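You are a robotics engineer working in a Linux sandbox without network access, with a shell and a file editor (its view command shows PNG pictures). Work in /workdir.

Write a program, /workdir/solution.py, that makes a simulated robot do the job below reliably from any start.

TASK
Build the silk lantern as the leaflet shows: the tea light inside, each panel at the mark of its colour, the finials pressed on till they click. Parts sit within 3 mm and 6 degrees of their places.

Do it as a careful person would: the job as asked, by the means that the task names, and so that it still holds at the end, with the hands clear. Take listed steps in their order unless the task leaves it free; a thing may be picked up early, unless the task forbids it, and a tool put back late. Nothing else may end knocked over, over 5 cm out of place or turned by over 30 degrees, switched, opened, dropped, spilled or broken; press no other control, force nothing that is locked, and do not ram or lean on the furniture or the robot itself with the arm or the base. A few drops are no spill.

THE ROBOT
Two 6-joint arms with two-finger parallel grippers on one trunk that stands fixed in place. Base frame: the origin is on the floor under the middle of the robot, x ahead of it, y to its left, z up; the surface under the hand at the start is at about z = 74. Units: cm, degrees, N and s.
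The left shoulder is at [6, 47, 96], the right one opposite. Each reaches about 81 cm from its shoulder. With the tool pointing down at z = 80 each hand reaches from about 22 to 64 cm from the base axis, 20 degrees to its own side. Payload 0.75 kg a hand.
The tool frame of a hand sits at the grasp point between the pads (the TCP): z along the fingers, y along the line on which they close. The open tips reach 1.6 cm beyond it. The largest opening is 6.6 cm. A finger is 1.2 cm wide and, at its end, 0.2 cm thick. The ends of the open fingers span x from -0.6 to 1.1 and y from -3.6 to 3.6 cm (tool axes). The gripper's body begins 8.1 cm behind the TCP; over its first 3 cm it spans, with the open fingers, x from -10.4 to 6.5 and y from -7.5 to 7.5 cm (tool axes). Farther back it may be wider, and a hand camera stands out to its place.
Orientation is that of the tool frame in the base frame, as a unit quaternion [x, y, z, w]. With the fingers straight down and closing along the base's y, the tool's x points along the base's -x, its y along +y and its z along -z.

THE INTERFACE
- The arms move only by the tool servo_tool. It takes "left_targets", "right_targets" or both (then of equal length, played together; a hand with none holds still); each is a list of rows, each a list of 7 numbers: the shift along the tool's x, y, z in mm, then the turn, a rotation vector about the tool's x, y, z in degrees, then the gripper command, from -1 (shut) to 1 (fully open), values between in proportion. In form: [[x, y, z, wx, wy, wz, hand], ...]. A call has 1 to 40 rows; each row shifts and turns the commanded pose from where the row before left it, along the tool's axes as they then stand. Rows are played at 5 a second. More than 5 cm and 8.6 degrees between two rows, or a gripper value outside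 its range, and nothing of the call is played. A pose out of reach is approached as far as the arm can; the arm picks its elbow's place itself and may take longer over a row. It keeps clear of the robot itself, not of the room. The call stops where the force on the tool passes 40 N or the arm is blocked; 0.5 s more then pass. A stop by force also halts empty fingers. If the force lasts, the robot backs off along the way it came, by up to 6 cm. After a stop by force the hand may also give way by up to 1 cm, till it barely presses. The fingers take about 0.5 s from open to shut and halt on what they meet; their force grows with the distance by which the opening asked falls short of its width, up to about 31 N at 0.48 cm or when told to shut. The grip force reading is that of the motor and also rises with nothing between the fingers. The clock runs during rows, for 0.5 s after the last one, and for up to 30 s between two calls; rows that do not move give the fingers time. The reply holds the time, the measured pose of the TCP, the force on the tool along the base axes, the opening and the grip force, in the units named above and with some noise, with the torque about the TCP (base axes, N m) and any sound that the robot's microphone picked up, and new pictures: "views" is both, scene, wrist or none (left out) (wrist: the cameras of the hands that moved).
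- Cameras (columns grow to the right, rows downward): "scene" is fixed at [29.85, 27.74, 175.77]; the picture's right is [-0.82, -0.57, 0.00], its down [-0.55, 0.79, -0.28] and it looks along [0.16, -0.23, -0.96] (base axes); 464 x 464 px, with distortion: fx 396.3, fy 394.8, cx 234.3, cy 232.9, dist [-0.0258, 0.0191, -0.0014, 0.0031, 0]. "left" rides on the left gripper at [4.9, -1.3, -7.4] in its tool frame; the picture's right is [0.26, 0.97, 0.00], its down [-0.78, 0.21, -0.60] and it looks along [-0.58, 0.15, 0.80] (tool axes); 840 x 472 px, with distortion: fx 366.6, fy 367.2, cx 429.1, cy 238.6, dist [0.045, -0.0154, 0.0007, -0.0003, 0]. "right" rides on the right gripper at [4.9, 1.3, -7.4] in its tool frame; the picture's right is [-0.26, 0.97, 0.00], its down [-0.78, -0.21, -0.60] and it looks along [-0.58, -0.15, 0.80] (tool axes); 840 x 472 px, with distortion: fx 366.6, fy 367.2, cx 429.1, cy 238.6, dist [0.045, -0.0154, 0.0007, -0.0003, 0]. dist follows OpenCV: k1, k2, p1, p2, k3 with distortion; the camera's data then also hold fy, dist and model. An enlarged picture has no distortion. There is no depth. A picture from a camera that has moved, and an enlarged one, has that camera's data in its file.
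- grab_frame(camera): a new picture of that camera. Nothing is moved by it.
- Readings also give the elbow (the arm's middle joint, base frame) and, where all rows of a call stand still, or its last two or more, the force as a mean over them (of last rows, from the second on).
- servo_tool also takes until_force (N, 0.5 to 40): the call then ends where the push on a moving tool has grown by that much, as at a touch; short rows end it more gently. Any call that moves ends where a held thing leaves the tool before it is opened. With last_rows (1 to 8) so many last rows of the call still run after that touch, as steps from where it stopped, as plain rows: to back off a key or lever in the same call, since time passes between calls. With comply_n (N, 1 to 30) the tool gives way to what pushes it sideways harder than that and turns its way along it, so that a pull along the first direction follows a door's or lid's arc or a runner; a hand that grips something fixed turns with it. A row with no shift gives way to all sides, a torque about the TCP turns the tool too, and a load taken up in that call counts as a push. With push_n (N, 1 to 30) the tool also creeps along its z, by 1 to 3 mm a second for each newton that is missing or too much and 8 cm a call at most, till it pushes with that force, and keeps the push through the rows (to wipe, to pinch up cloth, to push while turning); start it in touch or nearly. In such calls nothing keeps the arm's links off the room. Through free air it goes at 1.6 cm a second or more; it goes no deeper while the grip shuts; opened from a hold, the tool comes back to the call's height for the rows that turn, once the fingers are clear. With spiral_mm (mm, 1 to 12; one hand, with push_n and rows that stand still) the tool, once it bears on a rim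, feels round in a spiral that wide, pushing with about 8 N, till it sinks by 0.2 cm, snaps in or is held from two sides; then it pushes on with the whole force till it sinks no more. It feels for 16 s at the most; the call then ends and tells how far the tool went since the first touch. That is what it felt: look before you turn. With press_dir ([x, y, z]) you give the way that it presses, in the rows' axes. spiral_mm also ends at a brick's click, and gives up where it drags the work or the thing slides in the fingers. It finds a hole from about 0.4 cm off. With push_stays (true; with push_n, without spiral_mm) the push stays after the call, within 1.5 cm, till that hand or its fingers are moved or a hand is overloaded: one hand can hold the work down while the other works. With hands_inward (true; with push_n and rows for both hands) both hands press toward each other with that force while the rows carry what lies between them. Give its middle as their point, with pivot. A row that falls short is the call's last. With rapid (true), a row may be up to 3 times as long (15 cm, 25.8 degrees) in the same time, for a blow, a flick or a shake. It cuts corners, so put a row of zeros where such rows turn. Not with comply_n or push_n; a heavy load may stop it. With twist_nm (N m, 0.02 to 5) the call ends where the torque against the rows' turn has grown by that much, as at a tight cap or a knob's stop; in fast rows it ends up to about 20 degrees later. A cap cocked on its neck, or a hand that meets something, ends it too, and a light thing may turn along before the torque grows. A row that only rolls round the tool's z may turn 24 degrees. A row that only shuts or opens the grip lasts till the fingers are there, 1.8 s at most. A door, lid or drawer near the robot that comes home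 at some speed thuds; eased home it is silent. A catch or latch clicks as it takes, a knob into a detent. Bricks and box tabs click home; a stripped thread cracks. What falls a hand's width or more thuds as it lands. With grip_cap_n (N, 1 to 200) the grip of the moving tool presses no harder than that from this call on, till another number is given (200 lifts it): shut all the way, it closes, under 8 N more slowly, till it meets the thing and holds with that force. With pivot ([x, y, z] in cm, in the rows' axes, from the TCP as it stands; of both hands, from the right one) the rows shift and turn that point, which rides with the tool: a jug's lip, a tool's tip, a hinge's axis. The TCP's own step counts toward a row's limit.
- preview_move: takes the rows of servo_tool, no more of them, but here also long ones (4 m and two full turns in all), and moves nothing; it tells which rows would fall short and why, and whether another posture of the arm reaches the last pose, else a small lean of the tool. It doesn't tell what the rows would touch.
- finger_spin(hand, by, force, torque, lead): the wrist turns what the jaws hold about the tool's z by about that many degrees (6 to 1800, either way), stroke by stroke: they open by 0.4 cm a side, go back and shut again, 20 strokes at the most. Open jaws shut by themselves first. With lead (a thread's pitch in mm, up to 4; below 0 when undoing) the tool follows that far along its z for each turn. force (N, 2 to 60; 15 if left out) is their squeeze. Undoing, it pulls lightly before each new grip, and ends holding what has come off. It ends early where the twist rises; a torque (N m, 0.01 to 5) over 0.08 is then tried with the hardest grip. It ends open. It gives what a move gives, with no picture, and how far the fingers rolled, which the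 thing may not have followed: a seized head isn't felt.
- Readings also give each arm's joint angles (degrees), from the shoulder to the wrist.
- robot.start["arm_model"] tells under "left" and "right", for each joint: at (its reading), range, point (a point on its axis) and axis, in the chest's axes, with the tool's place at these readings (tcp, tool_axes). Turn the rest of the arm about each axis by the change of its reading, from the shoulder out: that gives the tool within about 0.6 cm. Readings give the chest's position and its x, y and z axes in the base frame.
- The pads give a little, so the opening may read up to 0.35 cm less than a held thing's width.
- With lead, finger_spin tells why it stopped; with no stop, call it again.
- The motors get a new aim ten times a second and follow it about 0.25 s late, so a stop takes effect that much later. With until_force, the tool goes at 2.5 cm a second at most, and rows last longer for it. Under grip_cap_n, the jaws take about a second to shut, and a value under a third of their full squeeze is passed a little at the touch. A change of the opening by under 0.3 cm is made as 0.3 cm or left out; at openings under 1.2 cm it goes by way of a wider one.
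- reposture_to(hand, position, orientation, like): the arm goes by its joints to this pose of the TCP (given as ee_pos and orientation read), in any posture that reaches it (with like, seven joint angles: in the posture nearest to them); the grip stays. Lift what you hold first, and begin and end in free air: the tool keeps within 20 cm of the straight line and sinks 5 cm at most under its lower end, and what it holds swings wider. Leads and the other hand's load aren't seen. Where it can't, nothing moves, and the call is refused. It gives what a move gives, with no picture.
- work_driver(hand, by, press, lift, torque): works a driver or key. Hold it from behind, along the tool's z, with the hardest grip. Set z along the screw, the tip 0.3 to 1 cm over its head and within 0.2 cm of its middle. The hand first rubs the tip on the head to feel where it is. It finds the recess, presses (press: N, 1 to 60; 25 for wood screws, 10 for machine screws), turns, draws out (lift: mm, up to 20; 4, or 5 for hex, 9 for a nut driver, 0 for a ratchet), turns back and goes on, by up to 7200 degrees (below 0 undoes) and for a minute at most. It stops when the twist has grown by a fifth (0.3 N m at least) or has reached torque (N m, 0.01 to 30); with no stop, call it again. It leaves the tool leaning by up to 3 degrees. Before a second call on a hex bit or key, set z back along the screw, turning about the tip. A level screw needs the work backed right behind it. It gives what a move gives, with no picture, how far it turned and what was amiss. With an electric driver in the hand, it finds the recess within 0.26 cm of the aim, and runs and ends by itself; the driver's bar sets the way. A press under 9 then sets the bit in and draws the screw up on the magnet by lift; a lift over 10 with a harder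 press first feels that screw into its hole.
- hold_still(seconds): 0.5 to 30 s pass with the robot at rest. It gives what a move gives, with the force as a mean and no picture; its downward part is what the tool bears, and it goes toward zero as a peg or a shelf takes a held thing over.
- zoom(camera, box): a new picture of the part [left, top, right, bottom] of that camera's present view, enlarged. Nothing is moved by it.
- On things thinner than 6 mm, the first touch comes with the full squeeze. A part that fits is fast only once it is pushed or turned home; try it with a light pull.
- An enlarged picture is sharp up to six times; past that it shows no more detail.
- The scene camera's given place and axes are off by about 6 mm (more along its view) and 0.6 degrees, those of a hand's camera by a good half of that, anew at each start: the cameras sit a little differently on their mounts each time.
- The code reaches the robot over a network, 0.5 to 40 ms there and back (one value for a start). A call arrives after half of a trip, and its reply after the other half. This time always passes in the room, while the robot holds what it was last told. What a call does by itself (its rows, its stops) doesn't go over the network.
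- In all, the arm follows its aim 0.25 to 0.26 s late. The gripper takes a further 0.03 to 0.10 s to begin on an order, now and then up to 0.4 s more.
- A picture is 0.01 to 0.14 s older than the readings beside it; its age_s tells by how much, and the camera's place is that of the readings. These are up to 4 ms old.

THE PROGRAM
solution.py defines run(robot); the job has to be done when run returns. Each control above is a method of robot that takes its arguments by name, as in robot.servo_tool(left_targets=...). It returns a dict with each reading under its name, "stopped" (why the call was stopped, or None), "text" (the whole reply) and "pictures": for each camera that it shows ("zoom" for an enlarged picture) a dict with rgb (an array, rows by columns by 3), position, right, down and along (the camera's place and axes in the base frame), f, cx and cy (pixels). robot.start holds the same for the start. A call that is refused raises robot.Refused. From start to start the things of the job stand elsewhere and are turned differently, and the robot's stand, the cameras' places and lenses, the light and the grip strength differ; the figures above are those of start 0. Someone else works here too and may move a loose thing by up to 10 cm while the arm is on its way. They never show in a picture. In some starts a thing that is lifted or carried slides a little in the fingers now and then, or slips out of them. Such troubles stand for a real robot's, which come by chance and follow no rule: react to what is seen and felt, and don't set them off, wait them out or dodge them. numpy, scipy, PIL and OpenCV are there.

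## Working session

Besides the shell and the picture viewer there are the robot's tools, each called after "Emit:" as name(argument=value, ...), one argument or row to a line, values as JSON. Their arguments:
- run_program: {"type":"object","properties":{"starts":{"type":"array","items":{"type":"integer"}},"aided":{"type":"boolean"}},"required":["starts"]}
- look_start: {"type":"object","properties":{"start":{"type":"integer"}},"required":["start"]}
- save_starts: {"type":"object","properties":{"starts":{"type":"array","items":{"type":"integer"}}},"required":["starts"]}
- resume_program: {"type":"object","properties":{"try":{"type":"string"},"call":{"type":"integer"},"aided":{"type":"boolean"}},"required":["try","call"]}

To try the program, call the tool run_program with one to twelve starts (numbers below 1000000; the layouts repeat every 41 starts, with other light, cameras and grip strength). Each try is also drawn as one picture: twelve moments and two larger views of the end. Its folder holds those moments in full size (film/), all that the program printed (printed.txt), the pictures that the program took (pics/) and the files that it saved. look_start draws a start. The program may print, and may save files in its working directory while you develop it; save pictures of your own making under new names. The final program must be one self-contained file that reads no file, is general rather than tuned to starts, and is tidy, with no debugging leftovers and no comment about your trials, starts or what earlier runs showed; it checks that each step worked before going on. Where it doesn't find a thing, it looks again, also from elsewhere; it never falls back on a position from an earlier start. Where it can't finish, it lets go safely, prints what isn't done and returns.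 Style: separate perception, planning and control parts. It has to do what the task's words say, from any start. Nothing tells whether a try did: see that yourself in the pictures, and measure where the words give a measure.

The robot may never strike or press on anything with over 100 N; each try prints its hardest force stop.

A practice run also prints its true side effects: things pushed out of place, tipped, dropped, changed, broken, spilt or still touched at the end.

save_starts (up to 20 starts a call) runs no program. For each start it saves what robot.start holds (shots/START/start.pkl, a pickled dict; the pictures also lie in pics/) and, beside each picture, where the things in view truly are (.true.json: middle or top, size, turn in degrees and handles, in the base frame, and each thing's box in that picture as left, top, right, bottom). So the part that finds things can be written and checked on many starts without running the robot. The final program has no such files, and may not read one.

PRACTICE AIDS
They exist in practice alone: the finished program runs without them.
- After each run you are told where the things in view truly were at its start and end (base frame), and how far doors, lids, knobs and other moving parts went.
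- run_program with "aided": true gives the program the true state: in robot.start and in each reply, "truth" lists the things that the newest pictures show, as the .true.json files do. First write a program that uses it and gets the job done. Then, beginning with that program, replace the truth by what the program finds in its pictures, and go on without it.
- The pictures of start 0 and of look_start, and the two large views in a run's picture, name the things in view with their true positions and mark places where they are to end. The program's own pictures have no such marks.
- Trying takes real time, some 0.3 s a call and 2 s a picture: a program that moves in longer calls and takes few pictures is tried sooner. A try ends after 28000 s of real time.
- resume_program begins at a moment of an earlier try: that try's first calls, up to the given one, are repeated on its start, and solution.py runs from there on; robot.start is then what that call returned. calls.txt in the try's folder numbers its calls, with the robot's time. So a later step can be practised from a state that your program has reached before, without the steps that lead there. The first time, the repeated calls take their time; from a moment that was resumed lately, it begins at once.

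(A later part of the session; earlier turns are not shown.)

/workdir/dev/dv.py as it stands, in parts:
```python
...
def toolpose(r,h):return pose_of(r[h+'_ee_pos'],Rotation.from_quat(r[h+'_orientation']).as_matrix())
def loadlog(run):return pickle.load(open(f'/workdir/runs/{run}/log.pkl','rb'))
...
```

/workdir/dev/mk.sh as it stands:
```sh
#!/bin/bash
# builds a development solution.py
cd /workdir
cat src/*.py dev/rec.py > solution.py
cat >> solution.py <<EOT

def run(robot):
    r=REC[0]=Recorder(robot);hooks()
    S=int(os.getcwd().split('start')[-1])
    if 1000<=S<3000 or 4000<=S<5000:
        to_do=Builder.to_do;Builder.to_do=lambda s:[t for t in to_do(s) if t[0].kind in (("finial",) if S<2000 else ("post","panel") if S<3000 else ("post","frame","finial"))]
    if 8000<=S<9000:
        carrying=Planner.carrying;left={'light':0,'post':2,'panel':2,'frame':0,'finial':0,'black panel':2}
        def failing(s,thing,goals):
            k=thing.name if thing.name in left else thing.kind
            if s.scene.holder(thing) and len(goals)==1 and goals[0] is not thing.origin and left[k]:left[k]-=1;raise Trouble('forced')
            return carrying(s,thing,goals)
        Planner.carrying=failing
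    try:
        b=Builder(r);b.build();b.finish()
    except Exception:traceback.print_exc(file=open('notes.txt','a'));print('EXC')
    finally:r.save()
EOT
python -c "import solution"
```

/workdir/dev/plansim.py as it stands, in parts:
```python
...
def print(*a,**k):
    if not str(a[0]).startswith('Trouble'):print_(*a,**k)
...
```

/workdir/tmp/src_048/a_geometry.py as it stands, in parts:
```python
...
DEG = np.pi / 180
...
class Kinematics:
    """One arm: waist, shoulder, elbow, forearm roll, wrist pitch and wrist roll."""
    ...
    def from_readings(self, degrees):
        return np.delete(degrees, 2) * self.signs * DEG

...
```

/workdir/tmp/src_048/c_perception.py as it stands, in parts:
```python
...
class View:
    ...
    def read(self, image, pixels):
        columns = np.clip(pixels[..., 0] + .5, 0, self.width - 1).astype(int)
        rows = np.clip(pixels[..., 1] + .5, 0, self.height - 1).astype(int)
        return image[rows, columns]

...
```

```bash
cd /workdir; sed -n 595,712p runs/035_start6150/notes.txt | cut -c1-150; echo; sed -n 535,565p runs/030_start5052/notes.txt | cut -c1-150
```

```text
568 t929.0   fit blue panel m 0.68 seen 415 like 0.67 sur 9 [  3.8 -19.5   2.9 -11.8  -2.4  -0.4]
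568 t929.0   fit base m 0.82 seen 788 like 0.53 sur 1 [-0.3 -0.6  0.5 -0.   0.   0.1]
568 t929.0   fit post m 0.86 seen 231 like 0.56 sur 1 [ 0.1  0.2 -0.1  0.  -0.3 -0.3]
568 t929.0   fit post m 0.89 seen 170 like 0.66 sur 0 [ 0.1  0.1 -0.1  0.1 -0.   0.1]
568 t929.0   fit blue panel m 0.69 seen 451 like 0.69 sur 7 [-0.7  5.2 -1.1  3.6  0.6  0.3]
571 t933.4   fit base m 0.74 seen 770 like 0.52 sur 2 [-0.1 -0.2 -0.  -0.  -0.1  0. ]
571 t933.4   fit post m 0.91 seen 735 like 0.74 sur 2 [-0.1  0.  -0.4 -0.1 -0.   0.1]
571 t933.4   fit post m 0.98 seen 373 like 0.38 sur 1 [ 0.  -0.  -0.2 -0.1 -0.1  0.1]
571 t933.4   fit blue panel m 0.71 seen 447 like 0.67 sur 206 [  3.6 -20.3   5.  -13.3  -2.2   0.2]
571 t933.4   fit base m 0.81 seen 974 like 0.50 sur 1 [0.1 0.2 0.2 0.  0.  0. ]
571 t933.4   fit post m 0.87 seen 183 like 0.61 sur 0 [ 0.   0.1 -0.   0.  -0.2 -0.1]
571 t933.4   fit post m 0.88 seen 220 like 0.65 sur 0 [ 0.   0.1 -0.1  0.   0.   0.1]
571 t933.4   fit blue panel m 0.45 seen 327 like 0.58 sur 5 [-0.5  4.2 -0.2  2.2  0.3 -0.4]
574 t937.7   fit base m 0.74 seen 773 like 0.41 sur 1 [ 0.2 -0.1  0.   0.  -0.   0. ]
574 t937.7   fit post m 0.91 seen 737 like 0.74 sur 1 [ 0.   0.  -0.2 -0.1  0.1  0.1]
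574 t937.7   fit post m 0.97 seen 403 like 0.39 sur 0 [ 0.1 -0.  -0.1 -0.1 -0.   0.1]
574 t937.7   fit blue panel m 0.67 seen 560 like 0.67 sur 1 [ 0.7 -1.9  0.2 -0.5 -0.4 -0.1]
574 t937.7   fit base m 0.80 seen 1200 like 0.69 sur 2 [ 0.3 -0.5  0.3  0.   0.   0. ]
574 t937.7   fit post m 0.74 seen 334 like 0.56 sur 0 [ 0.1  0.1 -0.5  0.  -0.1 -0.1]
574 t937.7   fit blue panel m 0.46 seen 303 like 0.50 sur 4 [-0.8  4.5  1.4  3.1  0.7 -0.4]
574 t937.7 home [-2.9  0.1 14.   0.6  0.2  0.1]
575 t940.0 home [-3.2  0.4 14.1  0.6  0.2  0.1]
576 t940.7 home [-4.  -0.1 12.6  0.8  0.4  0.1]
577 t941.4 home [-3.9 -0.  12.9  1.1  0.5  0.2]
579 t943.7 home [-1.2  0.4 12.  -0.3 -0.   0. ]
580 t944.4 home [-2.1  0.6 12.   0.1  0.2  0.1]
581 t945.1 home [-2.1  0.6 12.4  0.5  0.4  0.2]
582 t946.0 home [-2.7  0.7 12.4  0.9  0.6  0.1]
583 t946.8 home [-2.   0.6 12.9  1.1  0.7  0. ]
585 t949.0 home [-0.4  0.4 12.2 -0.3 -0.1  0. ]
586 t949.7 home [-0.9  0.3 12.2 -0.   0.   0.1]
587 t950.4 home [-0.8  0.5 12.6  0.3  0.2  0.1]
588 t951.1 home [-1.   0.5 12.9  0.6  0.3  0.2]
589 t951.9 home [-1.  -0.1 13.   0.8  0.4  0.1]
590 t952.6 home [-1.3 -0.2 13.2  1.2  0.6  0.2]
591 t953.3 home [-1.5 -0.  13.4  1.4  0.8  0.1]
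592 t954.0 home [-1.8 -0.1 14.   2.   1.   0.1]
594 t956.5 home [-2.1 -0.5 11.8 -0.   0.1  0.1]
595 t957.2 home [-1.8 -0.1 12.4  0.4  0.4  0.2]
596 t957.9 home [-1.5  0.1 12.5  0.7  0.5  0.3]
597 t958.6 home [-1.4  0.4 12.9  1.   0.6  0.4]
598 t959.4 home [-1.4  0.6 13.2  1.4  0.8  0.4]
599 t960.1 home [-1.1  0.7 13.5  1.7  0.9  0.4]
600 t960.8 home [-0.5  0.6 14.   2.   1.1  0.5]
602 t963.2 home [-0.6  0.5 12.1 -0.4 -0.  -0.2]
603 t964.0 home [-2.3  0.4 11.5 -0.1  0.1 -0.2]
604 t964.7 home [-2.7  0.5 11.8  0.3  0.3 -0.1]
605 t965.4 home [-2.8  0.6 12.   0.7  0.5 -0.1]
606 t966.1 home [-2.7  0.6 12.4  1.   0.7 -0.1]
607 t966.8 home [-1.8  0.3 12.7  1.3  0.8 -0.1]
608 t967.5 home [ 1.9  0.2  6.5  0.7  0.5 -0.1]
609 t968.4 home [ 2.8 -0.5  0.6  0.3  0.3 -0.2]
611 t971.0 home [-1.3  0.7 12.3  0.1 -0.   0.3]
612 t971.7 home [-1.3  0.4 11.9  0.3  0.1  0.3]
613 t972.4 home [-1.3  0.3 12.3  0.8  0.3  0.3]
614 t973.1 home [-1.3  0.1 12.4  0.9  0.5  0.3]
615 t973.9 home [-1.6  0.1 12.5  1.3  0.6  0.2]
616 t974.6 home [-1.7  0.3 12.9  1.7  0.8  0.2]
617 t975.3 home [-1.8  0.3 13.1  1.9  1.   0.2]
618 t976.0 home [-1.5  0.3 13.5  2.3  1.2  0.1]
619 t976.8 home [-1.   0.1 13.8  2.6  1.3  0.1]
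621 t979.2 home [-2.3  0.4 11.7  0.1 -0.   0.1]
622 t979.9 home [-2.2  0.4 11.3  0.2  0.1  0.1]
623 t980.7 home [-2.2  0.5 11.8  0.7  0.3  0.1]
624 t981.4 home [-2.   0.4 11.9  1.   0.5  0.1]
625 t982.1 home [-1.9  0.2 12.2  1.3  0.7  0.1]
626 t982.8 home [-1.3  0.2 12.8  1.7  0.9  0.2]
627 t983.5 home [-1.   0.2 13.   2.   1.   0.2]
628 t984.2 home [-0.1 -0.1 13.4  2.2  1.2  0.1]
629 t985.0 home [-1.6  0.1 13.5  2.6  1.4  0.1]
630 t985.7 home [-1.1  0.1 13.6  2.9  1.5  0.1]
632 t988.1 home [-1.3  0.5 12.7 -0.2 -0.1  0.2]
633 t988.9 home [-0.8  0.4 11.6  0.1 -0.   0.2]
634 t989.6 home [-0.8  0.3 11.7  0.2  0.1  0.2]
635 t990.4 home [-1.   0.3 12.4  0.7  0.3  0.3]
636 t991.1 home [-0.9  0.3 12.6  0.9  0.4  0.3]
637 t991.8 home [-1.2  0.2 12.8  1.2  0.6  0.3]
638 t992.5 home [-1.3  0.1 13.   1.5  0.7  0.4]
639 t993.3 home [-1.2  0.3 13.   1.7  0.8  0.4]
640 t994.0 home [-1.4  0.3 13.3  2.1  1.   0.4]
641 t994.7 home [-1.4  0.2 13.6  2.4  1.1  0.5]
642 t995.4 home [-1.6  0.2 13.8  2.8  1.3  0.4]
643 t996.2 home [-1.7  0.1 13.8  3.   1.5  0.4]
645 t998.6 home [-3.5  0.5 16.8  0.2  0.   0.1]
646 t999.3 home [-1.   0.1 11.1 -0.2 -0.1  0.1]
647 t1000.0 home [-1.   0.2 11.5  0.2  0.1  0.1]
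648 t1000.8 home [-1.4  0.3 11.5  0.5  0.2  0.1]
649 t1001.5 home [-1.5  0.3 11.6  0.7  0.3  0.1]
650 t1002.2 home [-1.5  0.2 12.1  1.2  0.6  0.1]
651 t1002.9 home [-1.5  0.1 12.3  1.5  0.7  0.1]
652 t1003.6 home [-1.4  0.3 12.8  1.8  0.9  0.1]
653 t1004.4 home [-1.5  0.3 13.   2.1  1.1 -0. ]
654 t1005.1 home [-1.4  0.2 13.3  2.5  1.3  0.1]
655 t1005.8 home [-1.   0.2 13.4  2.7  1.4  0.1]
656 t1006.5 home [-1.1  0.2 13.7  3.   1.6 -0. ]
657 t1007.2 home [-0.7  0.1 14.1  3.4  1.8  0. ]
659 t1009.7 home [-2.6  0.8 10.5  0.  -0.   0.1]
660 t1010.4 home [-2.1  0.6 10.9  0.4  0.2  0.1]
661 t1011.2 home [-1.5  0.6 11.4  0.9  0.4  0.2]
662 t1011.9 home [-1.4  0.5 11.7  1.1  0.5  0.3]
664 t1014.0 TROUBLE the hand does not settle
664 t1014.0 CHECKPOINT 
664 t1014.0 PLAN blue panel [29.36  3.07 91.92] left tilt 13.19 [-1.74  0.03  8.89] 0 0.96
664 t1014.0 watch [18.19 -4.59 95.3 ] [ 0.61  0.49 -0.62]
671 t1040.4   fit base m 0.80 seen 430 like 0.65 sur 15 [-1.3  1.9 -0.8  0.   0.  -0.6]
671 t1040.4   fit post m 0.93 seen 998 like 0.60 sur 21 [-0.3  0.6  1.2  0.5  0.1 -0.5]
671 t1040.4   fit post m 0.93 seen 505 like 0.90 sur 20 [-0.   0.2  1.   0.1  0.2 -0.3]
671 t1040.4   fit blue panel m 0.35 seen 906 like 0.56 sur 311 [  8.5 -36.7  -0.9 -31.2  -7.1  -1.1]
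671 t1040.4   fit base m 0.80 seen 873 like 0.49 sur 7 [-1.1  0.5 -0.   0.   0.  -0.5]
671 t1040.4   fit post m 0.66 seen 281 like 0.51 sur 1 [-0.   0.1 -0.2  0.1 -0.  -0.4]
671 t1040.4   fit blue panel m 0.32 seen 264 like 0.38 sur 6 [-0.2 -0.1  1.3 -0.7 -0.2 -0.3]
671 t1040.4 TROUBLE the blue panel has moved in the fingers
671 t1040.4 CHECKPOINT 
671 t1040.4 PLAN blue panel [29.57  2.68 92.07] left tilt 13.21 [-1.73  0.03  8.89] 0 1.62
671 t1040.4 watch [41.47 -6.01 93.28] [-0.67  0.62 -0.41]
677 t1066.6   fit base m 0.85 seen 943 like 0.66 sur 14 [-0.5  1.4  0.6  0.3 -0.  -0.7]
677 t1066.6   fit post m 0.94 seen 489 like 0.63 sur 3 [-0.   0.   0.2  0.1 -0.1 -0.5]
677 t1066.6   fit post m 0.92 seen 681 like 0.75 sur 8 [-0.2 -0.1 -0.8 -0.1  0.  -0.1]

513 t840.5 home [ 0.4  0.5  2.6  0.1  0.2 -0.1]
514 t841.3 home [ 0.1  0.4  2.7  0.2  0.2 -0. ]
515 t842.0 home [-0.6  0.2  2.4  0.3  0.3 -0.1]
516 t842.8 home [-0.5  0.1  2.4  0.3  0.3 -0.1]
517 t843.5 home [-0.4  0.1  2.4  0.3  0.3 -0.1]
518 t844.3 home [ 0.7 -0.5  0.6  0.2  0.3 -0. ]
520 t847.0 home [-1.  -0.3 14.   0.   0.  -0.1]
521 t847.8 home [-0.2 -0.8 10.1 -0.1  0.  -0.1]
522 t848.5 home [-0.4  1.2  8.2  0.   0.1 -0. ]
523 t849.3 home [-0.6  1.3  5.6 -0.   0.1 -0.1]
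524 t850.0 home [-0.3  0.7  4.  -0.1  0.1 -0. ]
525 t850.8 home [-0.1  0.3  1.8 -0.1  0.1 -0. ]
526 t851.7 thread [ 0.5  0.7 -1.7  0.1 -0.2  0.1] [ 0.3 -1.2  3.6] 3.0
527 t852.7 thread [-0.4  0.3 -4.5 -0.  -0.1  0.1] [ 0.8 -2.2  3.2] 3.0
530 t855.5   fit base m 0.73 seen 1456 like 0.80 sur 0 [ 0.1  0.2 -0.  -0.  -0.   0.1]
530 t855.5   fit post m 0.96 seen 979 like 0.95 sur 0 [ 0.1  0.1  0.1  0.1  0.  -0.2]
530 t855.5   fit post m 0.94 seen 744 like 0.81 sur 0 [ 0.1  0.1  0.1 -0.1  0.  -0.1]
530 t855.5   fit red panel m 0.71 seen 852 like 0.94 sur 1 [-0.2  0.4  0.  -0.   0.5 -0.2]
530 t855.5   fit base m 0.85 seen 1407 like 0.77 sur 1 [-0.2 -0.5  0.2 -0.   0.1 -0.1]
530 t855.5   fit post m 0.80 seen 409 like 0.42 sur 1 [-0.   0.  -0.1  0.   0.2  0.4]
530 t855.5   fit post m 0.95 seen 61 like 0.61 sur 0 [ 0.   0.  -0.1 -0.   0.1 -0.2]
530 t855.5   fit red panel m 0.60 seen 601 like 0.68 sur 10 [ 1.  -0.8 -0.6 -0.5 -0.3  1. ]
530 t855.5 entered [ 0.   0.3 -8.5 -0.1 -0.1  0.2] [-0.1  -1.51  2.84]
531 t858.4 down [ 0.5 -1.9  0.7 -0.2  0.   0.2] [-0.6 -0.2  2.6]
532 t860.0 STOPPED stopped in row 5 (left hand): the held thing left the tool; the commanded pose is now the measured one
533 t860.8 down [ 0.2  1.2 -2.6  0.4  0.  -0.2] [-0.1  1.3  1.8]
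534 t862.1 down [ 0.1  0.7 -0.6  0.3  0.1 -0. ] [ 0.9 -0.8  2.7]
535 t863.7 down [ 1.5 -0.2  3.3 -0.2 -0.2  0.3] [0.7 0.3 8.1]
538 t870.4 TROUBLE the red panel has slipped out of the fingers
538 t870.4 CHECKPOINT 
553 t915.8 search 0 ['red panel'] []
```

```bash
cd /workdir; bash dev/mk.sh
```

```text
(no output)
```

Emit:
run_program(
  starts=[7224,7223],
  aided=true,
)

```text
start 7224: the program ran to its end; ended at 1577 s after 1034 calls; force stops 0; side effects: none; picture: runs/050_start7224/film.png
truly, at the start (base frame, cm): lantern base middle [49.1, -1.8, 80.3], turned -132.0 degrees; grooved post middle [47.7, -18.4, 79.5], turned -90.0 degrees; grooved post middle [54.2, -18.5, 79.5], turned -90.0 degrees; grooved post middle [47.7, -24.4, 79.5], turned -90.0 degrees; grooved post middle [54.2, -24.5, 79.5], turned -90.0 degrees; battery tea light middle [32.1, 23.7, 76.7], turned 98.0 degrees; red silk panel middle [44.9, 17.5, 79.3], turned -90.0 degrees; blue silk panel middle [55.9, 17.5, 79.3], turned -90.0 degrees; black silk panel middle [50.4, 17.5, 79.3], turned -90.0 degrees; yellow silk panel middle [39.4, 17.5, 79.3], turned -90.0 degrees; lantern top frame middle [36.4, -25.9, 76.4], turned -90.0 degrees; gold finial middle [48.2, -30.1, 75.8], turned 90.0 degrees; gold finial middle [54.0, -30.2, 75.8], turned 90.0 degrees; gold finial middle [46.9, -33.4, 75.8], turned -166.0 degrees; gold finial middle [54.0, -35.2, 75.8], turned 90.0 degrees; post board middle [43.2, -25.9, 75.2], turned -90.0 degrees
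truly, at the end (base frame, cm): lantern base middle [32.4, 1.1, 80.3], turned -178.0 degrees; grooved post middle [27.1, 6.0, 80.1], turned 2.0 degrees; grooved post middle [27.5, -4.0, 80.1], turned -177.0 degrees; grooved post middle [37.2, 6.3, 80.1], turned -89.0 degrees; grooved post middle [37.5, -3.6, 80.1], turned -178.0 degrees; battery tea light middle [32.4, 1.1, 77.1], turned -98.0 degrees; blue silk panel middle [27.3, 1.0, 80.3], turned -88.0 degrees; black silk panel middle [32.6, -3.8, 80.3], turned 2.0 degrees; yellow silk panel middle [37.3, 1.3, 80.3], turned -88.0 degrees; lantern top frame middle [32.3, 1.1, 85.3], turned -178.0 degrees; gold finial middle [37.5, -3.7, 86.8], turned 47.0 degrees; gold finial middle [27.5, -4.0, 86.8], turned 174.0 degrees; gold finial middle [37.2, 6.3, 86.8], turned 160.0 degrees; gold finial middle [27.2, 6.0, 86.8], turned 175.0 degrees; post board middle [43.2, -25.9, 75.2], turned -90.0 degrees; panel board middle [45.0, 17.5, 75.3], turned -90.0 degrees
The lantern is built.
calls 1034 pictures 228 t 1577.0 real 1606 s, in calls 1459 s

start 7223: the program ran to its end; ended at 395 s after 167 calls; force stops 0; side effects: none; picture: runs/050_start7223/film.png
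truly, at the start (base frame, cm): lantern base middle [44.9, 0.0, 80.3], turned 170.0 degrees; grooved post middle [52.7, -18.2, 79.5], turned -83.0 degrees; grooved post middle [59.1, -17.4, 79.5], turned -83.0 degrees; grooved post middle [53.3, -24.2, 79.5], turned -83.0 degrees; grooved post middle [59.8, -23.4, 79.5], turned -83.0 degrees; battery tea light middle [37.2, 27.3, 76.5], turned 80.0 degrees; red silk panel middle [51.4, 21.0, 79.3], turned -95.0 degrees; blue silk panel middle [62.4, 20.0, 79.3], turned -95.0 degrees; black silk panel middle [56.9, 20.5, 79.3], turned -95.0 degrees; yellow silk panel middle [45.9, 21.5, 79.3], turned -95.0 degrees; lantern top frame middle [42.3, -26.9, 76.4], turned -83.0 degrees; gold finial middle [54.5, -29.8, 75.8], turned 97.0 degrees; gold finial middle [58.7, -31.0, 75.8], turned 26.0 degrees; gold finial middle [52.9, -34.1, 75.8], turned 142.0 degrees; gold finial middle [60.8, -34.1, 75.8], turned 97.0 degrees; post board middle [49.0, -26.2, 75.2], turned -83.0 degrees
truly, at the end (base frame, cm): lantern base middle [38.5, 2.3, 80.3], turned -171.0 degrees; grooved post middle [52.7, -18.2, 79.5], turned -83.0 degrees; grooved post middle [59.1, -17.4, 79.5], turned -83.0 degrees; grooved post middle [53.3, -24.2, 79.5], turned -83.0 degrees; grooved post middle [59.8, -23.4, 79.5], turned -83.0 degrees; battery tea light middle [38.5, 43.4, 75.9], turned -64.0 degrees; red silk panel middle [51.7, 21.0, 79.3], turned -96.0 degrees; blue silk panel middle [62.6, 19.9, 79.3], turned -96.0 degrees; black silk panel middle [57.2, 20.4, 79.3], turned -96.0 degrees; yellow silk panel middle [46.2, 21.5, 79.3], turned -96.0 degrees; lantern top frame middle [42.3, -26.9, 76.4], turned -83.0 degrees; gold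 finial middle [54.5, -29.8, 75.8], turned 97.0 degrees; gold finial middle [58.7, -31.0, 75.8], turned 26.0 degrees; gold finial middle [52.9, -34.1, 75.8], turned 142.0 degrees; gold finial middle [60.8, -34.1, 75.8], turned 97.0 degrees; post board middle [49.0, -26.2, 75.2], turned -83.0 degrees
Trouble: the tea light has moved in the fingers
Trouble: the tea light has moved in the fingers
Trouble: the tea light has moved in the fingers
Trouble: the tea light has moved in the fingers
Trouble: the tea light has moved in the fingers
Trouble: the tea light has moved in the fingers
Trouble: the tea light has moved in the fingers
Trouble: the tea light has moved in the fingers
Trouble: the tea light has moved in the fingers
Trouble: the tea light has moved in the fingers
Trouble: the tea light has moved in the fingers
Trouble: the tea light has moved in the fingers
Trouble: the tea light has moved in the fingers
Trouble: out of reach
Trouble: the tea light has moved in the fingers
Not done: tea light (not in place), post (not in place), post (not in place), post (not in place), post (not in place), yellow panel (not in place), red panel (not in place), black panel (not in place), blue panel (not in place), top frame (not in place), finial (not in place), finial (not in place), finial (not in place), finial (not in place)
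calls 167 pictures 45 t 394.9 real 346 s, in calls 273 s
```

```bash
cd /workdir; grep -n "" runs/050_start7223/notes.txt | sed -n 1,60p | cut -c1-220; tail -22 runs/050_start7223/notes.txt | cut -c1-200
```

```text
1:27 t48.8 search 0 ['post', 'finial'] [[ 59. -17.  79.] [ 62. -24.  76.] [ 61. -34.  76.] [ 61. -34.  75.]]
2:34 t92.7 search 1 [] []
3:34 t92.7 CHECKPOINT 
4:34 t92.7 slide left [37.74  1.6 ] -177.61 13.34
5:38 t119.1   fit base m 0.88 seen 1934 like 0.88 sur 3 [ 0.5 -0.3  1.6 -0.1 -0.1 -0. ]
6:38 t119.1 drift [ 0.03 -0.02  0.  ] [-0.  0.  0.]
7:40 t121.6   fit base m 0.89 seen 2154 like 0.90 sur 2 [-0.3 -0.2 -0.4  0.  -0.  -0.1]
8:40 t121.6 drift [ 0.02 -0.01  0.  ] [-0.  0.  0.]
9:41 t123.0 reach [ -1.8   2.5 -11.1] [ 1.5 -2.6  1.7]
10:42 t123.9 reach [-0.8  1.6 -4.4] [ 1.9 -1.6  2.5]
11:43 t124.9 reach [-0.1  0.6 -1.1] [ 1.1 -1.9  2.2]
12:44 t125.8 reach [ 0.7 -0.5  0.9] [ 3.1 -2.7  3. ]
13:45 t127.0 gap 0.53
14:51 t141.4   fit base m 0.89 seen 1818 like 0.92 sur 2 [ 5.3  6.   0.9 -0.2  0.1  6. ]
15:51 t141.4 slid [ 0.53  0.62  0.01 -0.    0.    0.1 ]
16:60 t157.2 STUDY tea light [37.45 27.29 75.59] True [37.53 27.22 75.6 ] 24.62 [(1.06, 25), (0.07, 90), (0.03, 90)] [([37.2, 27.3, 76.5], 25)]
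17:60 t157.2 CHECKPOINT 
18:60 t157.2 PLAN tea light [37.53 27.22 75.6 ] left tilt -0.0 [0.3 0.  2.5] 0 1.76
19:64 t171.3   fit tea light m 0.94 seen 488 like 0.93 sur 3 [ 0.4 -2.8  0.3 -0.3 -0.1 -0.2]
20:64 t171.3 drift [-0.03 -0.05  0.05] [-0.1  0.  -0. ]
21:66 t173.8   fit tea light m 0.92 seen 550 like 0.93 sur 0 [ 0.3 -0.4 -0.5  0.  -0.   0. ]
22:66 t173.8 drift [-0.03 -0.05  0.03] [-0.1  0.  -0. ]
23:67 t175.1 reach [ -3.5   3.  -12. ] [-8.3  2.5 18.4]
24:68 t176.2 reach [-0.5  0.8 -0.9] [ 0.9 -1.9  1.7]
25:69 t177.1 reach [-0.3  0.6  0.8] [ 1.3 -1.1  1.4]
26:70 t179.2 gap 3.54
27:70 t179.2 held [-0.4  1.2 -1.2  0.1  0.3 -0.3]
28:74 t192.8   fit base m 0.85 seen 1370 like 0.86 sur 2 [ 0.1 -0.5  1.1 -0.1 -0.1 -0. ]
29:74 t192.8   fit tea light m 0.39 seen 464 like 0.25 sur 18 [-0.3  1.4 -0.   8.2  0.3 -0. ]
30:74 t192.8 TROUBLE the tea light has moved in the fingers
31:74 t192.8 CHECKPOINT 
32:74 t192.8 PLAN tea light [38.55  1.84 88.29] left tilt -0.32 [0.25 0.   2.38] 0 0.23
33:77 t205.1   fit base m 0.84 seen 1338 like 0.68 sur 1 [-0.6 -0.   0.6 -0.2  0.1 -0. ]
34:77 t205.1   fit tea light m 0.39 seen 462 like 0.16 sur 1 [-1.7  0.1  3.4  2.5 10.9 -0.1]
35:77 t205.1 TROUBLE the tea light has moved in the fingers
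36:77 t205.1 CHECKPOINT 
37:77 t205.1 PLAN tea light [38.55  1.65 89.22] left tilt -0.32 [0.25 0.   2.38] 0 0.25
38:79 t215.2   fit base m 0.90 seen 1900 like 0.91 sur 1 [-0.1 -0.7  0.1 -0.3  0.  -0. ]
39:79 t215.2   fit tea light m 0.48 seen 338 like 0.25 sur 6 [  1.6   4.    3.3  18.  -10.8  -0.1]
40:79 t215.2 TROUBLE the tea light has moved in the fingers
41:79 t215.2 CHECKPOINT 
42:79 t215.2 PLAN tea light [38.79  2.21 88.25] left tilt -0.32 [0.25 0.   2.38] 0 0.27
43:81 t222.1   fit base m 0.86 seen 1463 like 0.83 sur 0 [ 0.  -0.3  0.3  0.1  0.1  0. ]
44:81 t222.1   fit tea light m 0.44 seen 392 like 0.28 sur 6 [  3.9  -3.4   6.9 -17.9  -8.7  -0. ]
45:81 t222.1 TROUBLE the tea light has moved in the fingers
46:81 t222.1 CHECKPOINT 
47:81 t222.1 PLAN tea light [38.44  1.87 88.63] left tilt -0.32 [0.25 0.   2.38] 0 0.48
48:83 t227.2   fit base m 0.88 seen 1811 like 0.84 sur 2 [-0.4 -0.   0.2 -0.2  0.2 -0. ]
49:83 t227.2   fit tea light m 0.41 seen 480 like 0.25 sur 4 [ 1.1  1.1 17.2 -9.  10.   0. ]
50:83 t227.2 TROUBLE the tea light has moved in the fingers
51:83 t227.2 CHECKPOINT 
52:83 t227.2 PLAN tea light [38.48  1.97 88.71] left tilt -0.32 [0.25 0.   2.38] 0 0.5
53:85 t235.1   fit base m 0.88 seen 1497 like 0.95 sur 0 [-0.2  0.2  0.1 -0.1  0.1 -0. ]
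54:85 t235.1   fit tea light m 0.41 seen 344 like 0.07 sur 29 [ -8.5   0.2 -79.1   3.5  -6.   -0.1]
55:85 t235.1 TROUBLE the tea light has moved in the fingers
56:85 t235.1 CHECKPOINT 
57:85 t235.1 PLAN tea light [38.69  2.01 88.26] left tilt -0.32 [0.25 0.   2.38] 0 0.51
58:87 t240.2   fit base m 0.88 seen 1885 like 0.87 sur 1 [ 0.2 -0.3  0.2 -0.1 -0.   0.1]
59:87 t240.2   fit tea light m 0.37 seen 308 like 0.06 sur 30 [ -2.    3.  -92.7  -4.9  -5.5   0.1]
60:87 t240.2 TROUBLE the tea light has moved in the fingers
143 t330.1 CHECKPOINT 
143 t330.1 PLAN tea light [38.49  1.95 88.74] left tilt 6.16 [ 2.75  0.66 16.9 ] 0 4.25
146 t342.8   fit base m 0.75 seen 1515 like 0.69 sur 2 [ 0.  -0.   0.2 -0.2  0.1  0.1]
146 t342.8   fit tea light m 0.99 seen 195 like 0.07 sur 29 [  0.1   3.9 -98.    3.6   0.1   0.5]
148 t346.0   fit base m 0.75 seen 1494 like 0.68 sur 1 [ 0.   0.5  0.1 -0.   0.1  0.1]
148 t346.0   fit tea light m 0.93 seen 195 like 0.07 sur 152 [ -0.3   2.  -10.9  -2.8  -1.3  -0.3]
149 t347.6 LAG [-0.12  1.05 -1.92  0.35  1.09 -0.14] [0. 0. 0. 0. 0. 0.] [-8.1 13.3 -6.4]
150 t348.4   fit base m 0.76 seen 1482 like 0.63 sur 0 [-0.1 -0.5  0.2 -0.1  0.   0. ]
150 t348.4   fit tea light m 0.74 seen 207 like 0.07 sur 32 [ 1.3 -0.5 -7.5 -1.1 -1.6 -0.1]
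150 t348.4 home [-2.4  0.   5.5  1.3  2.2  0.3]
151 t350.2 LAG [ 0.01  0.55 -1.46  0.14  0.42  0.04] [-0.  0. -0.  0.  0. -0.] [-6.1 10.4 -5.2]
151 t350.2 TROUBLE out of reach
151 t350.2 CHECKPOINT 
151 t350.2 PLAN tea light [38.1   2.29 79.05] left tilt 2.73 [ 1.03  0.69 27.72] None 4.25
155 t370.5   fit tea light m 0.09 seen 207 like 0.10 sur 1 [ 0.3 -0.2  1.1  0.3 -0.1  0. ]
155 t370.5 TROUBLE the tea light has moved in the fingers
155 t370.5 CHECKPOINT 
157 t374.0   fit tea light m 0.07 seen 186 like 0.10 sur 0 [-0.5  0.2 -2.   0.   0.7  0. ]
159 t377.0   fit tea light m 0.07 seen 225 like 0.10 sur 1 [ 1.7 -0.3  7.   0.4 -3.8  0.1]
161 t380.1   fit tea light m 0.05 seen 219 like 0.11 sur 1 [  0.1  -0.3 -10.5  -1.9  -3.5  -0. ]
163 t383.5   fit tea light m 0.06 seen 234 like 0.10 sur 1 [ 2.1  0.4  4.7  2.6 -7.4  0.3]
165 t387.5 TEXT heard: thud
```

```bash
cd /workdir; grep -n "PLAN yellow" runs/050_start7224/notes.txt; awk '/PLAN yellow/{f=1} f{print} /RESULT.*yellow/{exit}' runs/050_start7224/notes.txt | cut -c1-170 | head -110
```

```text
312:347 t590.6 PLAN yellow panel [39.09 17.64 79.31] left tilt -0.0 [-1.7   0.    9.15] 0 0.49
347 t590.6 PLAN yellow panel [39.09 17.64 79.31] left tilt -0.0 [-1.7   0.    9.15] 0 0.49
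350 t600.9   fit yellow panel m 0.60 seen 907 like 0.91 sur 4 [ 0.6 -0.4 -0.   0.2 -0.1  0.6]
350 t600.9 drift [ 0.01 -0.03  0.  ] [ 0.1 -0.   0.2]
352 t603.4   fit yellow panel m 0.59 seen 1047 like 0.88 sur 0 [ 0.1  0.1  0.1  0.1 -0.   0.1]
352 t603.4 drift [ 0.02 -0.04  0.01] [ 0.1 -0.   0.2]
353 t604.9 reach [-1.6  0.8 -7.4] [ 0.8 -0.6  2.7]
354 t605.8 reach [-0.7  0.  -2.9] [ 0.9 -1.4  2.8]
355 t606.7 reach [-1.  -0.  -0.7] [ 1.3 -1.5  3.2]
356 t607.9 gap 0.2
356 t607.9 held [-0.5 -1.   0.2  0.1 -0.1 -0.1]
357 t609.6 watch [36.03 -9.49 88.65] [ 0.12  0.98 -0.19]
363 t626.3   fit base m 0.78 seen 1388 like 0.39 sur 2 [ 1.  -1.4 -0.7 -0.1 -0.  -0.1]
363 t626.3   fit post m 0.81 seen 963 like 0.34 sur 1 [ 0.2 -0.   0.1 -0.1  0.  -0.1]
363 t626.3   fit post m 0.92 seen 1010 like 0.84 sur 1 [-0.1  0.1 -0.2 -0.1  0.1 -0.2]
363 t626.3   fit yellow panel m 0.85 seen 556 like 0.67 sur 0 [-0.4 -1.   1.  -0.3  0.3  0.2]
363 t626.3   fit base m 0.85 seen 1211 like 0.61 sur 0 [ 0.3 -0.5 -0.  -0.  -0.1 -0. ]
363 t626.3   fit post m 0.89 seen 259 like 0.40 sur 0 [-0.  -0.   0.2 -0.  -0.  -0. ]
363 t626.3   fit post m 0.97 seen 177 like 0.58 sur 0 [ 0.   0.   0.  -0.  -0.1 -0.1]
363 t626.3   fit yellow panel m 0.62 seen 435 like 0.69 sur 1 [ 0.4  0.6 -0.4  0.2 -0.2  0.2]
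366 t630.0   fit base m 0.78 seen 1390 like 0.41 sur 4 [-0.2 -0.1 -0.1  0.   0.   0.1]
366 t630.0   fit post m 0.82 seen 926 like 0.37 sur 0 [ 0.  -0.  -0.1 -0.1  0.  -0.1]
366 t630.0   fit post m 0.91 seen 1001 like 0.84 sur 1 [-0.1  0.1 -0.3 -0.1  0.1 -0.1]
366 t630.0   fit yellow panel m 0.83 seen 575 like 0.66 sur 0 [-0.2 -0.1 -0.1  0.   0.1  0.1]
366 t630.0   fit base m 0.83 seen 1327 like 0.61 sur 4 [ 0.3  0.5 -0.2  0.1 -0.1 -0.1]
366 t630.0   fit post m 0.90 seen 240 like 0.79 sur 0 [ 0.   0.   0.2  0.  -0.1  0. ]
366 t630.0   fit post m 0.97 seen 267 like 0.60 sur 0 [ 0.   0.   0.   0.  -0.  -0.1]
366 t630.0   fit yellow panel m 0.57 seen 439 like 0.69 sur 0 [-0.1 -0.1 -0.2  0.  -0.  -0. ]
369 t633.4   fit base m 0.77 seen 1361 like 0.38 sur 4 [-0.2  0.1 -0.  -0.  -0.   0.1]
369 t633.4   fit post m 0.79 seen 860 like 0.34 sur 1 [ 0.   0.   0.  -0.  -0.1 -0.1]
369 t633.4   fit post m 0.93 seen 1002 like 0.80 sur 1 [-0.1  0.1 -0.1 -0.1  0.1 -0. ]
369 t633.4   fit yellow panel m 0.75 seen 652 like 0.59 sur 2 [-0.   0.6  0.3  0.4 -0.1 -0.2]
369 t633.4   fit base m 0.83 seen 1317 like 0.62 sur 1 [-0.1 -0.2  0.1 -0.1  0.  -0. ]
369 t633.4   fit post m 0.89 seen 335 like 0.51 sur 1 [ 0.1  0.1  0.3  0.  -0.1  0.2]
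369 t633.4   fit post m 0.89 seen 180 like 0.66 sur 0 [ 0.1  0.   0.   0.  -0.2 -0.1]
369 t633.4   fit yellow panel m 0.58 seen 436 like 0.69 sur 3 [ 0.2 -0.2  0.1 -0.1 -0.2 -0.1]
369 t633.4 home [-1.5  1.4 13.9  0.1 -0.   0.2]
370 t634.8 home [-1.7  0.7 12.3  0.2  0.   0.2]
371 t635.5 home [ 0.4  0.4  8.6  0.1 -0.1  0.2]
372 t636.2 home [ 0.4 -0.1  7.5  0.2 -0.   0.2]
373 t637.0 home [-1.1 -0.3  7.   0.4  0.1  0.2]
374 t637.7 home [-0.1 -0.2  4.6  0.3  0.   0.2]
375 t638.4 home [ 0.9 -0.5  0.6  0.2 -0.   0.2]
377 t641.1 home [-2.4 -1.5 14.4 -0.1  0.3 -0. ]
378 t641.9 home [-1.8  0.  11.6 -0.1  0.4 -0.1]
379 t642.6 home [-0.7  0.2  9.4 -0.1  0.4 -0.1]
380 t643.3 home [ 0.3  0.4  6.5 -0.1  0.4 -0.1]
381 t644.1 home [ 0.7  0.3  3.9 -0.1  0.4 -0.1]
382 t644.8 home [ 0.6  0.2  3.9 -0.1  0.4 -0.1]
383 t645.5 home [ 0.9  0.1  3.1 -0.1  0.4 -0.1]
385 t648.0 home [-1.1  0.1 13.3  0.2 -0.1  0.2]
386 t648.8 home [-1.7 -0.1 11.6  0.4 -0.1  0.2]
387 t649.5 home [ 0.5 -0.4  8.3  0.3 -0.1  0.2]
388 t650.2 home [-0.3 -0.5  7.9  0.4 -0.1  0.2]
389 t651.0 home [-0.7 -0.5  6.   0.5  0.   0.2]
390 t651.7 home [ 0.2 -0.4  3.3  0.4 -0.1  0.2]
391 t652.5 home [-0.  -0.2  1.6  0.4 -0.   0.2]
392 t653.4 thread [ 0.2  0.2 -0.  -0.4  0.  -0.2] [  8.5 -10.6   1.2] 1.0
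393 t654.3 thread [ 0.1  0.4 -2.8 -0.5  0.  -0.2] [  7.6 -11.8   2.4] 1.0
396 t657.2   fit base m 0.78 seen 1360 like 0.39 sur 2 [-0.2 -0.1 -0.3 -0.   0.  -0. ]
396 t657.2   fit post m 0.78 seen 757 like 0.31 sur 0 [ 0.   0.  -0.2 -0.2  0.1 -0.3]
396 t657.2   fit post m 0.93 seen 999 like 0.75 sur 0 [-0.1  0.1 -0.5 -0.2  0.1  0. ]
396 t657.2   fit yellow panel m 0.70 seen 714 like 0.56 sur 0 [ 0.2  0.5  0.5  0.3 -0.  -0. ]
396 t657.2   fit base m 0.85 seen 1269 like 0.65 sur 1 [ 0.5  0.3  0.   0.1 -0.1  0. ]
396 t657.2   fit post m 0.84 seen 434 like 0.38 sur 1 [ 0.  -0.2  0.2 -0.1 -0.2  0.1]
396 t657.2   fit post m 0.91 seen 102 like 0.65 sur 0 [ 0.1  0.1  0.   0.  -0.1  0. ]
396 t657.2   fit yellow panel m 0.65 seen 406 like 0.69 sur 1 [-0.2 -0.4 -0.3 -0.3  0.1  0. ]
396 t657.2 entered [-0.2  0.3 -7.8 -0.5 -0.  -0.2] [  7.07 -10.19   1.13]
397 t660.6 down [ 1.  -0.1  2.5 -0.2 -0.1 -0.2] [ 1.6 -1.5  3.6]
398 t662.2 down [ 0.9 -0.6 -0.7  0.2  0.1  0.3] [0.3 0.1 2.1]
399 t663.7 down [-0.2  0.4  0.8  0.  -0.2  0.1] [ 1.5 -1.7  4.1]
400 t665.3 down [-0.2  0.5  0.   0.  -0.2 -0. ] [ 0.3 -2.2  3.2]
403 t668.0   fit base m 0.77 seen 1317 like 0.39 sur 2 [ 0.1 -0.  -0.2 -0.  -0.   0.1]
403 t668.0   fit post m 0.85 seen 225 like 0.50 sur 0 [ 0.2 -0.  -0.   0.   0.  -0.4]
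403 t668.0   fit post m 0.90 seen 1008 like 0.82 sur 0 [-0.1  0.2 -0.1  0.2 -0.   0.2]
403 t668.0   fit yellow panel m 0.74 seen 237 like 0.73 sur 1 [ 0.7  0.8 -1.7  1.1 -0.1  0. ]
403 t668.0   fit base m 0.93 seen 1288 like 0.67 sur 3 [ 0.6 -0.2 -0.1 -0.  -0.  -0.1]
403 t668.0   fit post m 0.74 seen 1028 like 0.59 sur 2 [-0.1 -0.1 -1.   0.2  0.1 -0.3]
403 t668.0   fit yellow panel m 0.44 seen 59 like 0.50 sur 1 [ 0.5 -0.7 -0.7 -0.5 -0.2  0.5]
403 t668.0 lowered [ 0.4  0.2  0.9 -0.1 -0.5 -0.3] [ 0.72 -1.07  9.75]
408 t673.7   fit base m 0.77 seen 1369 like 0.40 sur 0 [-0.1 -0.1 -0.1 -0.  -0.   0. ]
408 t673.7   fit post m 0.79 seen 676 like 0.37 sur 2 [ 0.3 -0.   0.6 -0.5 -0.2  0.2]
408 t673.7   fit post m 0.92 seen 1009 like 0.82 sur 0 [-0.   0.1 -0.3 -0.2  0.1  0.1]
408 t673.7   fit yellow panel m 0.72 seen 382 like 0.78 sur 1 [ 0.3 -0.  -0.7  0.3  0.3 -0. ]
408 t673.7   fit base m 0.84 seen 1251 like 0.66 sur 1 [ 0.   0.4  0.1  0.  -0.   0. ]
408 t673.7   fit post m 0.71 seen 701 like 0.58 sur 1 [-0.2 -0.1  0.1  0.1 -0.   0.1]
408 t673.7   fit post m 0.90 seen 338 like 0.62 sur 2 [-0.2 -0.2  0.8  0.1 -0.1  0.1]
408 t673.7   fit yellow panel m 0.82 seen 505 like 0.90 sur 1 [ 0.4  0.1 -0.5  0.2 -0.3  0. ]
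408 t673.7 RESULT False yellow panel [ 0.4  -0.55  0.24] []
```

```bash
cd /workdir; cat > tmp/ns.py <<'E'
exec(open('dev/dv.py').read())
run,a,b,h=sys.argv[1],int(sys.argv[2]),int(sys.argv[3]),sys.argv[4]
L=loadlog(run);K=Kinematics(h)
prev=None
for i in range(a,b):
    n,kw,r=L[i]
    j=K.from_readings(r[h+'_joint angles'])/DEG
    rows=np.array(kw.get(h+'_targets',[[0]*7]))
    T=toolpose(r,h)
    tr=[t for t in r.get('truth',[]) if 'panel' in t['name'] and t['centre'][2]>82]
    print(i,n[:5],len(rows),'cmd',(T[:3,:3]@rows[:,:3].sum(0)).round(1),'pos',T[:3,3].round(2),'j',j.round(1),'F',r[h+'_wrist_force'],'gap',r[h+'_finger_gap'],[(t['centre'],t['tilt']) for t in tr])
E
python tmp/ns.py 035_start6150 562 612 left | cut -c1-220
```

```text
562 servo 2 cmd [0. 0. 0.] pos [56.52 27.29 83.67] j [-22.6  44.8  63.7   3.8  70.5  65. ] F [-9.2, 4.3, 1.8] gap 0.18 []
563 servo 6 cmd [ 6.3 -1.8 54.8] pos [56.52 27.33 86.71] j [-22.7  42.7  61.5   3.9  74.7  65. ] F [-0.3, 0.6, -4.1] gap 0.18 []
564 servo 1 cmd [0. 0. 0.] pos [56.55 27.32 86.78] j [-22.7  42.7  61.4   3.9  74.7  65. ] F [0.5, 0.4, -3.0] gap 0.18 []
565 servo 1 cmd [0. 0. 0.] pos [56.57 27.27 86.9 ] j [-22.7  42.6  61.4   3.9  74.7  65. ] F [1.7, -0.4, -3.2] gap 0.18 []
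566 servo 30 cmd [-247.9 -244.9   77.9] pos [29.45  4.52 96.7 ] j [-62.2  27.   69.3   2.8  84.3  15.3] F [0.4, -0.7, 2.3] gap 0.18 []
567 servo 1 cmd [0. 0. 0.] pos [29.44  4.52 96.67] j [-62.2  27.1  69.4   2.8  84.3  15.3] F [0.3, -0.2, 2.3] gap 0.18 []
568 servo 1 cmd [0. 0. 0.] pos [29.43  4.52 96.65] j [-62.2  27.1  69.4   2.8  84.3  15.3] F [-0.3, 0.2, 1.8] gap 0.18 []
569 servo 4 cmd [ 1.1  2.  -6.7] pos [29.37  4.58 95.95] j [-62.3  27.5  70.1   2.8  83.7  15.3] F [1.8, -1.8, 3.0] gap 0.18 []
570 servo 1 cmd [0. 0. 0.] pos [29.37  4.59 95.92] j [-62.3  27.5  70.1   2.8  83.7  15.3] F [0.8, -1.6, 2.8] gap 0.18 []
571 servo 1 cmd [0. 0. 0.] pos [29.37  4.6  95.88] j [-62.3  27.5  70.1   2.8  83.7  15.3] F [0.2, -1.2, 2.2] gap 0.18 []
572 servo 5 cmd [-0.3 -1.6 -4.2] pos [29.47  4.72 95.14] j [-63.5  36.8  56.8   6.4  99.1  14.4] F [-4.4, 10.2, -2.5] gap 0.18 []
573 servo 1 cmd [0. 0. 0.] pos [29.48  4.71 95.15] j [-63.6  36.9  56.7   6.4  99.2  14.4] F [-5.3, 10.6, -2.6] gap 0.18 []
574 servo 1 cmd [0. 0. 0.] pos [29.48  4.7  95.16] j [-63.6  36.9  56.7   6.4  99.2  14.4] F [-4.1, 10.0, -2.1] gap 0.18 []
575 servo 1 cmd [-0.5  1.1 -2.5] pos [29.47  4.67 95.17] j [-63.6  37.   56.6   6.4  99.2  14.4] F [-1.7, 4.5, 0.6] gap 0.18 []
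576 servo 1 cmd [ 1.5  2.2 -2.5] pos [29.52  4.65 95.01] j [-63.6  36.9  57.    6.5  98.6  14.3] F [4.7, -11.4, 13.1] gap 0.18 []
577 servo 1 cmd [-0.7  1.  -1.1] pos [29.49  4.7  95.03] j [-63.6  36.4  57.7   6.5  98.   14.3] F [4.4, -11.1, 13.9] gap 0.18 []
578 servo 3 cmd [-0.  -5.1 17.8] pos [29.41  4.64 96.27] j [-63.7  37.3  54.    6.6 101.9  14.4] F [-5.3, 11.2, -2.4] gap 0.18 []
579 servo 3 cmd [ -0.6   3.2 -19.7] pos [29.4   4.71 94.99] j [-63.7  37.6  55.9   6.6 100.1  14.2] F [3.2, -7.5, 11.4] gap 0.18 []
580 servo 1 cmd [-0.1  0.9 -2.5] pos [29.4   4.68 94.97] j [-63.8  37.3  56.5   6.6  99.5  14.2] F [5.1, -12.0, 16.3] gap 0.18 []
581 servo 1 cmd [-0.2  1.2 -2.5] pos [29.37  4.75 95.  ] j [-63.8  36.7  57.5   6.6  98.6  14.2] F [5.0, -11.6, 17.4] gap 0.18 []
582 servo 1 cmd [-0.2  1.2 -2.5] pos [29.36  4.75 94.99] j [-63.8  36.3  58.1   6.6  98.   14.1] F [3.1, -9.2, 17.7] gap 0.18 []
583 servo 1 cmd [-0.1  1.3 -2.5] pos [29.31  4.86 95.03] j [-63.8  35.8  58.9   6.6  97.4  14. ] F [4.8, -11.8, 22.1] gap 0.18 []
584 servo 3 cmd [ 2.  -7.8 29.7] pos [29.37  4.53 96.37] j [-63.8  37.7  53.    6.4 102.7  14.3] F [-6.0, 11.2, -2.4] gap 0.18 []
585 servo 3 cmd [0.5 4.1 0.5] pos [29.38  4.8  95.01] j [-63.7  37.4  56.3   6.5 100.   14.3] F [4.6, -11.3, 1.0] gap 0.18 []
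586 servo 1 cmd [ 0.1  0.5 -2.5] pos [29.39  4.8  95.  ] j [-63.7  37.2  56.6   6.5  99.6  14.3] F [5.9, -11.7, 3.8] gap 0.18 []
587 servo 1 cmd [-0.1  0.7 -2.5] pos [29.35  4.85 95.03] j [-63.7  36.7  57.5   6.5  98.9  14.3] F [4.6, -10.4, 5.3] gap 0.18 []
588 servo 1 cmd [ 0.   0.8 -2.5] pos [29.35  4.88 95.05] j [-63.7  36.4  57.9   6.5  98.4  14.3] F [4.5, -10.7, 6.8] gap 0.18 []
589 servo 1 cmd [-0.   0.8 -2.5] pos [29.39  4.93 95.05] j [-63.6  36.1  58.4   6.5  98.1  14.3] F [3.8, -10.3, 8.9] gap 0.18 []
590 servo 1 cmd [-0.5  0.6 -2.5] pos [29.38  4.98 95.06] j [-63.6  35.6  59.2   6.5  97.3  14.3] F [3.9, -10.8, 10.0] gap 0.18 []
591 servo 1 cmd [-0.6  0.8 -2.5] pos [29.35  4.99 95.06] j [-63.6  35.2  59.7   6.5  96.8  14.2] F [4.0, -9.6, 12.3] gap 0.18 []
592 servo 1 cmd [-0.6  0.9 -2.5] pos [29.33  5.05 95.1 ] j [-63.6  34.6  60.7   6.5  95.9  14.1] F [4.4, -10.9, 14.3] gap 0.18 []
593 servo 4 cmd [ 1.9 -8.9 16.4] pos [29.55  4.56 96.25] j [-63.6  37.7  53.4   6.7 102.2  14.2] F [-5.9, 11.2, -3.2] gap 0.18 []
594 servo 3 cmd [-1.5  2.9  1.2] pos [29.5   4.74 94.96] j [-63.6  37.4  56.3   6.7  99.6  14.4] F [5.4, -12.5, 2.3] gap 0.18 []
595 servo 1 cmd [-1.9  0.4 -2.5] pos [29.43  4.81 95.  ] j [-63.7  36.7  57.4   6.7  98.8  14.4] F [6.4, -12.7, 3.0] gap 0.18 []
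596 servo 1 cmd [-0.7  1.1 -2.5] pos [29.38  4.88 95.  ] j [-63.7  36.2  58.2   6.7  98.1  14.4] F [6.6, -12.6, 5.2] gap 0.18 []
597 servo 1 cmd [-0.5  1.  -2.5] pos [29.33  4.93 95.03] j [-63.7  35.7  59.    6.7  97.5  14.4] F [6.8, -13.2, 5.9] gap 0.18 []
598 servo 1 cmd [ 0.4  1.3 -2.5] pos [29.3   4.97 95.05] j [-63.7  35.2  59.8   6.6  96.8  14.4] F [5.7, -12.6, 7.7] gap 0.18 []
599 servo 1 cmd [-0.1  1.1 -2.5] pos [29.26  5.04 95.06] j [-63.7  34.7  60.5   6.6  96.2  14.4] F [4.9, -12.5, 8.7] gap 0.18 []
600 servo 1 cmd [ 0.1  1.  -2.5] pos [29.21  5.15 95.1 ] j [-63.7  34.2  61.3   6.6  95.5  14.4] F [5.4, -12.3, 11.2] gap 0.18 []
601 servo 4 cmd [ 3.3 -8.4 14. ] pos [29.43  4.67 96.28] j [-63.7  37.2  54.2   6.7 101.8  14.5] F [-5.0, 10.7, -3.4] gap 0.18 []
602 servo 3 cmd [ -0.4   2.7 -19.2] pos [29.36  4.78 95.  ] j [-63.7  37.5  56.1   6.6 100.1  14. ] F [3.5, -6.7, 12.2] gap 0.18 []
603 servo 1 cmd [ 0.2  0.6 -2.5] pos [29.43  4.68 94.93] j [-63.7  37.5  56.2   6.6  99.7  14. ] F [5.0, -11.0, 14.6] gap 0.18 []
604 servo 1 cmd [-0.3  1.2 -2.5] pos [29.42  4.7  94.94] j [-63.7  37.1  56.8   6.6  99.   14. ] F [4.0, -12.6, 16.4] gap 0.18 []
605 servo 1 cmd [-0.2  1.2 -2.5] pos [29.39  4.75 94.95] j [-63.7  36.5  57.8   6.6  98.2  14. ] F [4.0, -13.6, 18.0] gap 0.18 []
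606 servo 1 cmd [-0.1  1.2 -2.5] pos [29.35  4.81 94.98] j [-63.7  36.   58.6   6.6  97.6  13.9] F [4.6, -11.3, 18.3] gap 0.18 []
607 servo 1 cmd [-0.1  1.3 -2.5] pos [29.32  4.94 95.  ] j [-63.7  35.4  59.5   6.6  96.9  13.9] F [4.6, -12.3, 20.1] gap 0.18 []
608 servo 1 cmd [-0.3  1.1 -2.5] pos [29.2   5.19 94.4 ] j [-63.7  35.4  60.8   6.6  96.3  13.9] F [2.3, -5.9, 12.0] gap 0.18 []
609 servo 1 cmd [ 0.5 -0.5 -2.5] pos [29.26  5.23 93.83] j [-63.6  36.   60.9   6.6  96.1  13.9] F [-0.4, -3.2, 9.1] gap 0.18 []
610 servo 5 cmd [ 1.3 -9.3 36.7] pos [29.43  4.65 96.32] j [-63.6  37.4  53.7   6.5 102.3  14.6] F [-5.7, 10.6, -3.0] gap 0.18 []
611 servo 3 cmd [-0.3  2.6  1.1] pos [29.4   4.79 95.  ] j [-63.6  37.1  56.8   6.5  99.4  14.6] F [6.0, -11.6, 1.9] gap 0.18 []
```

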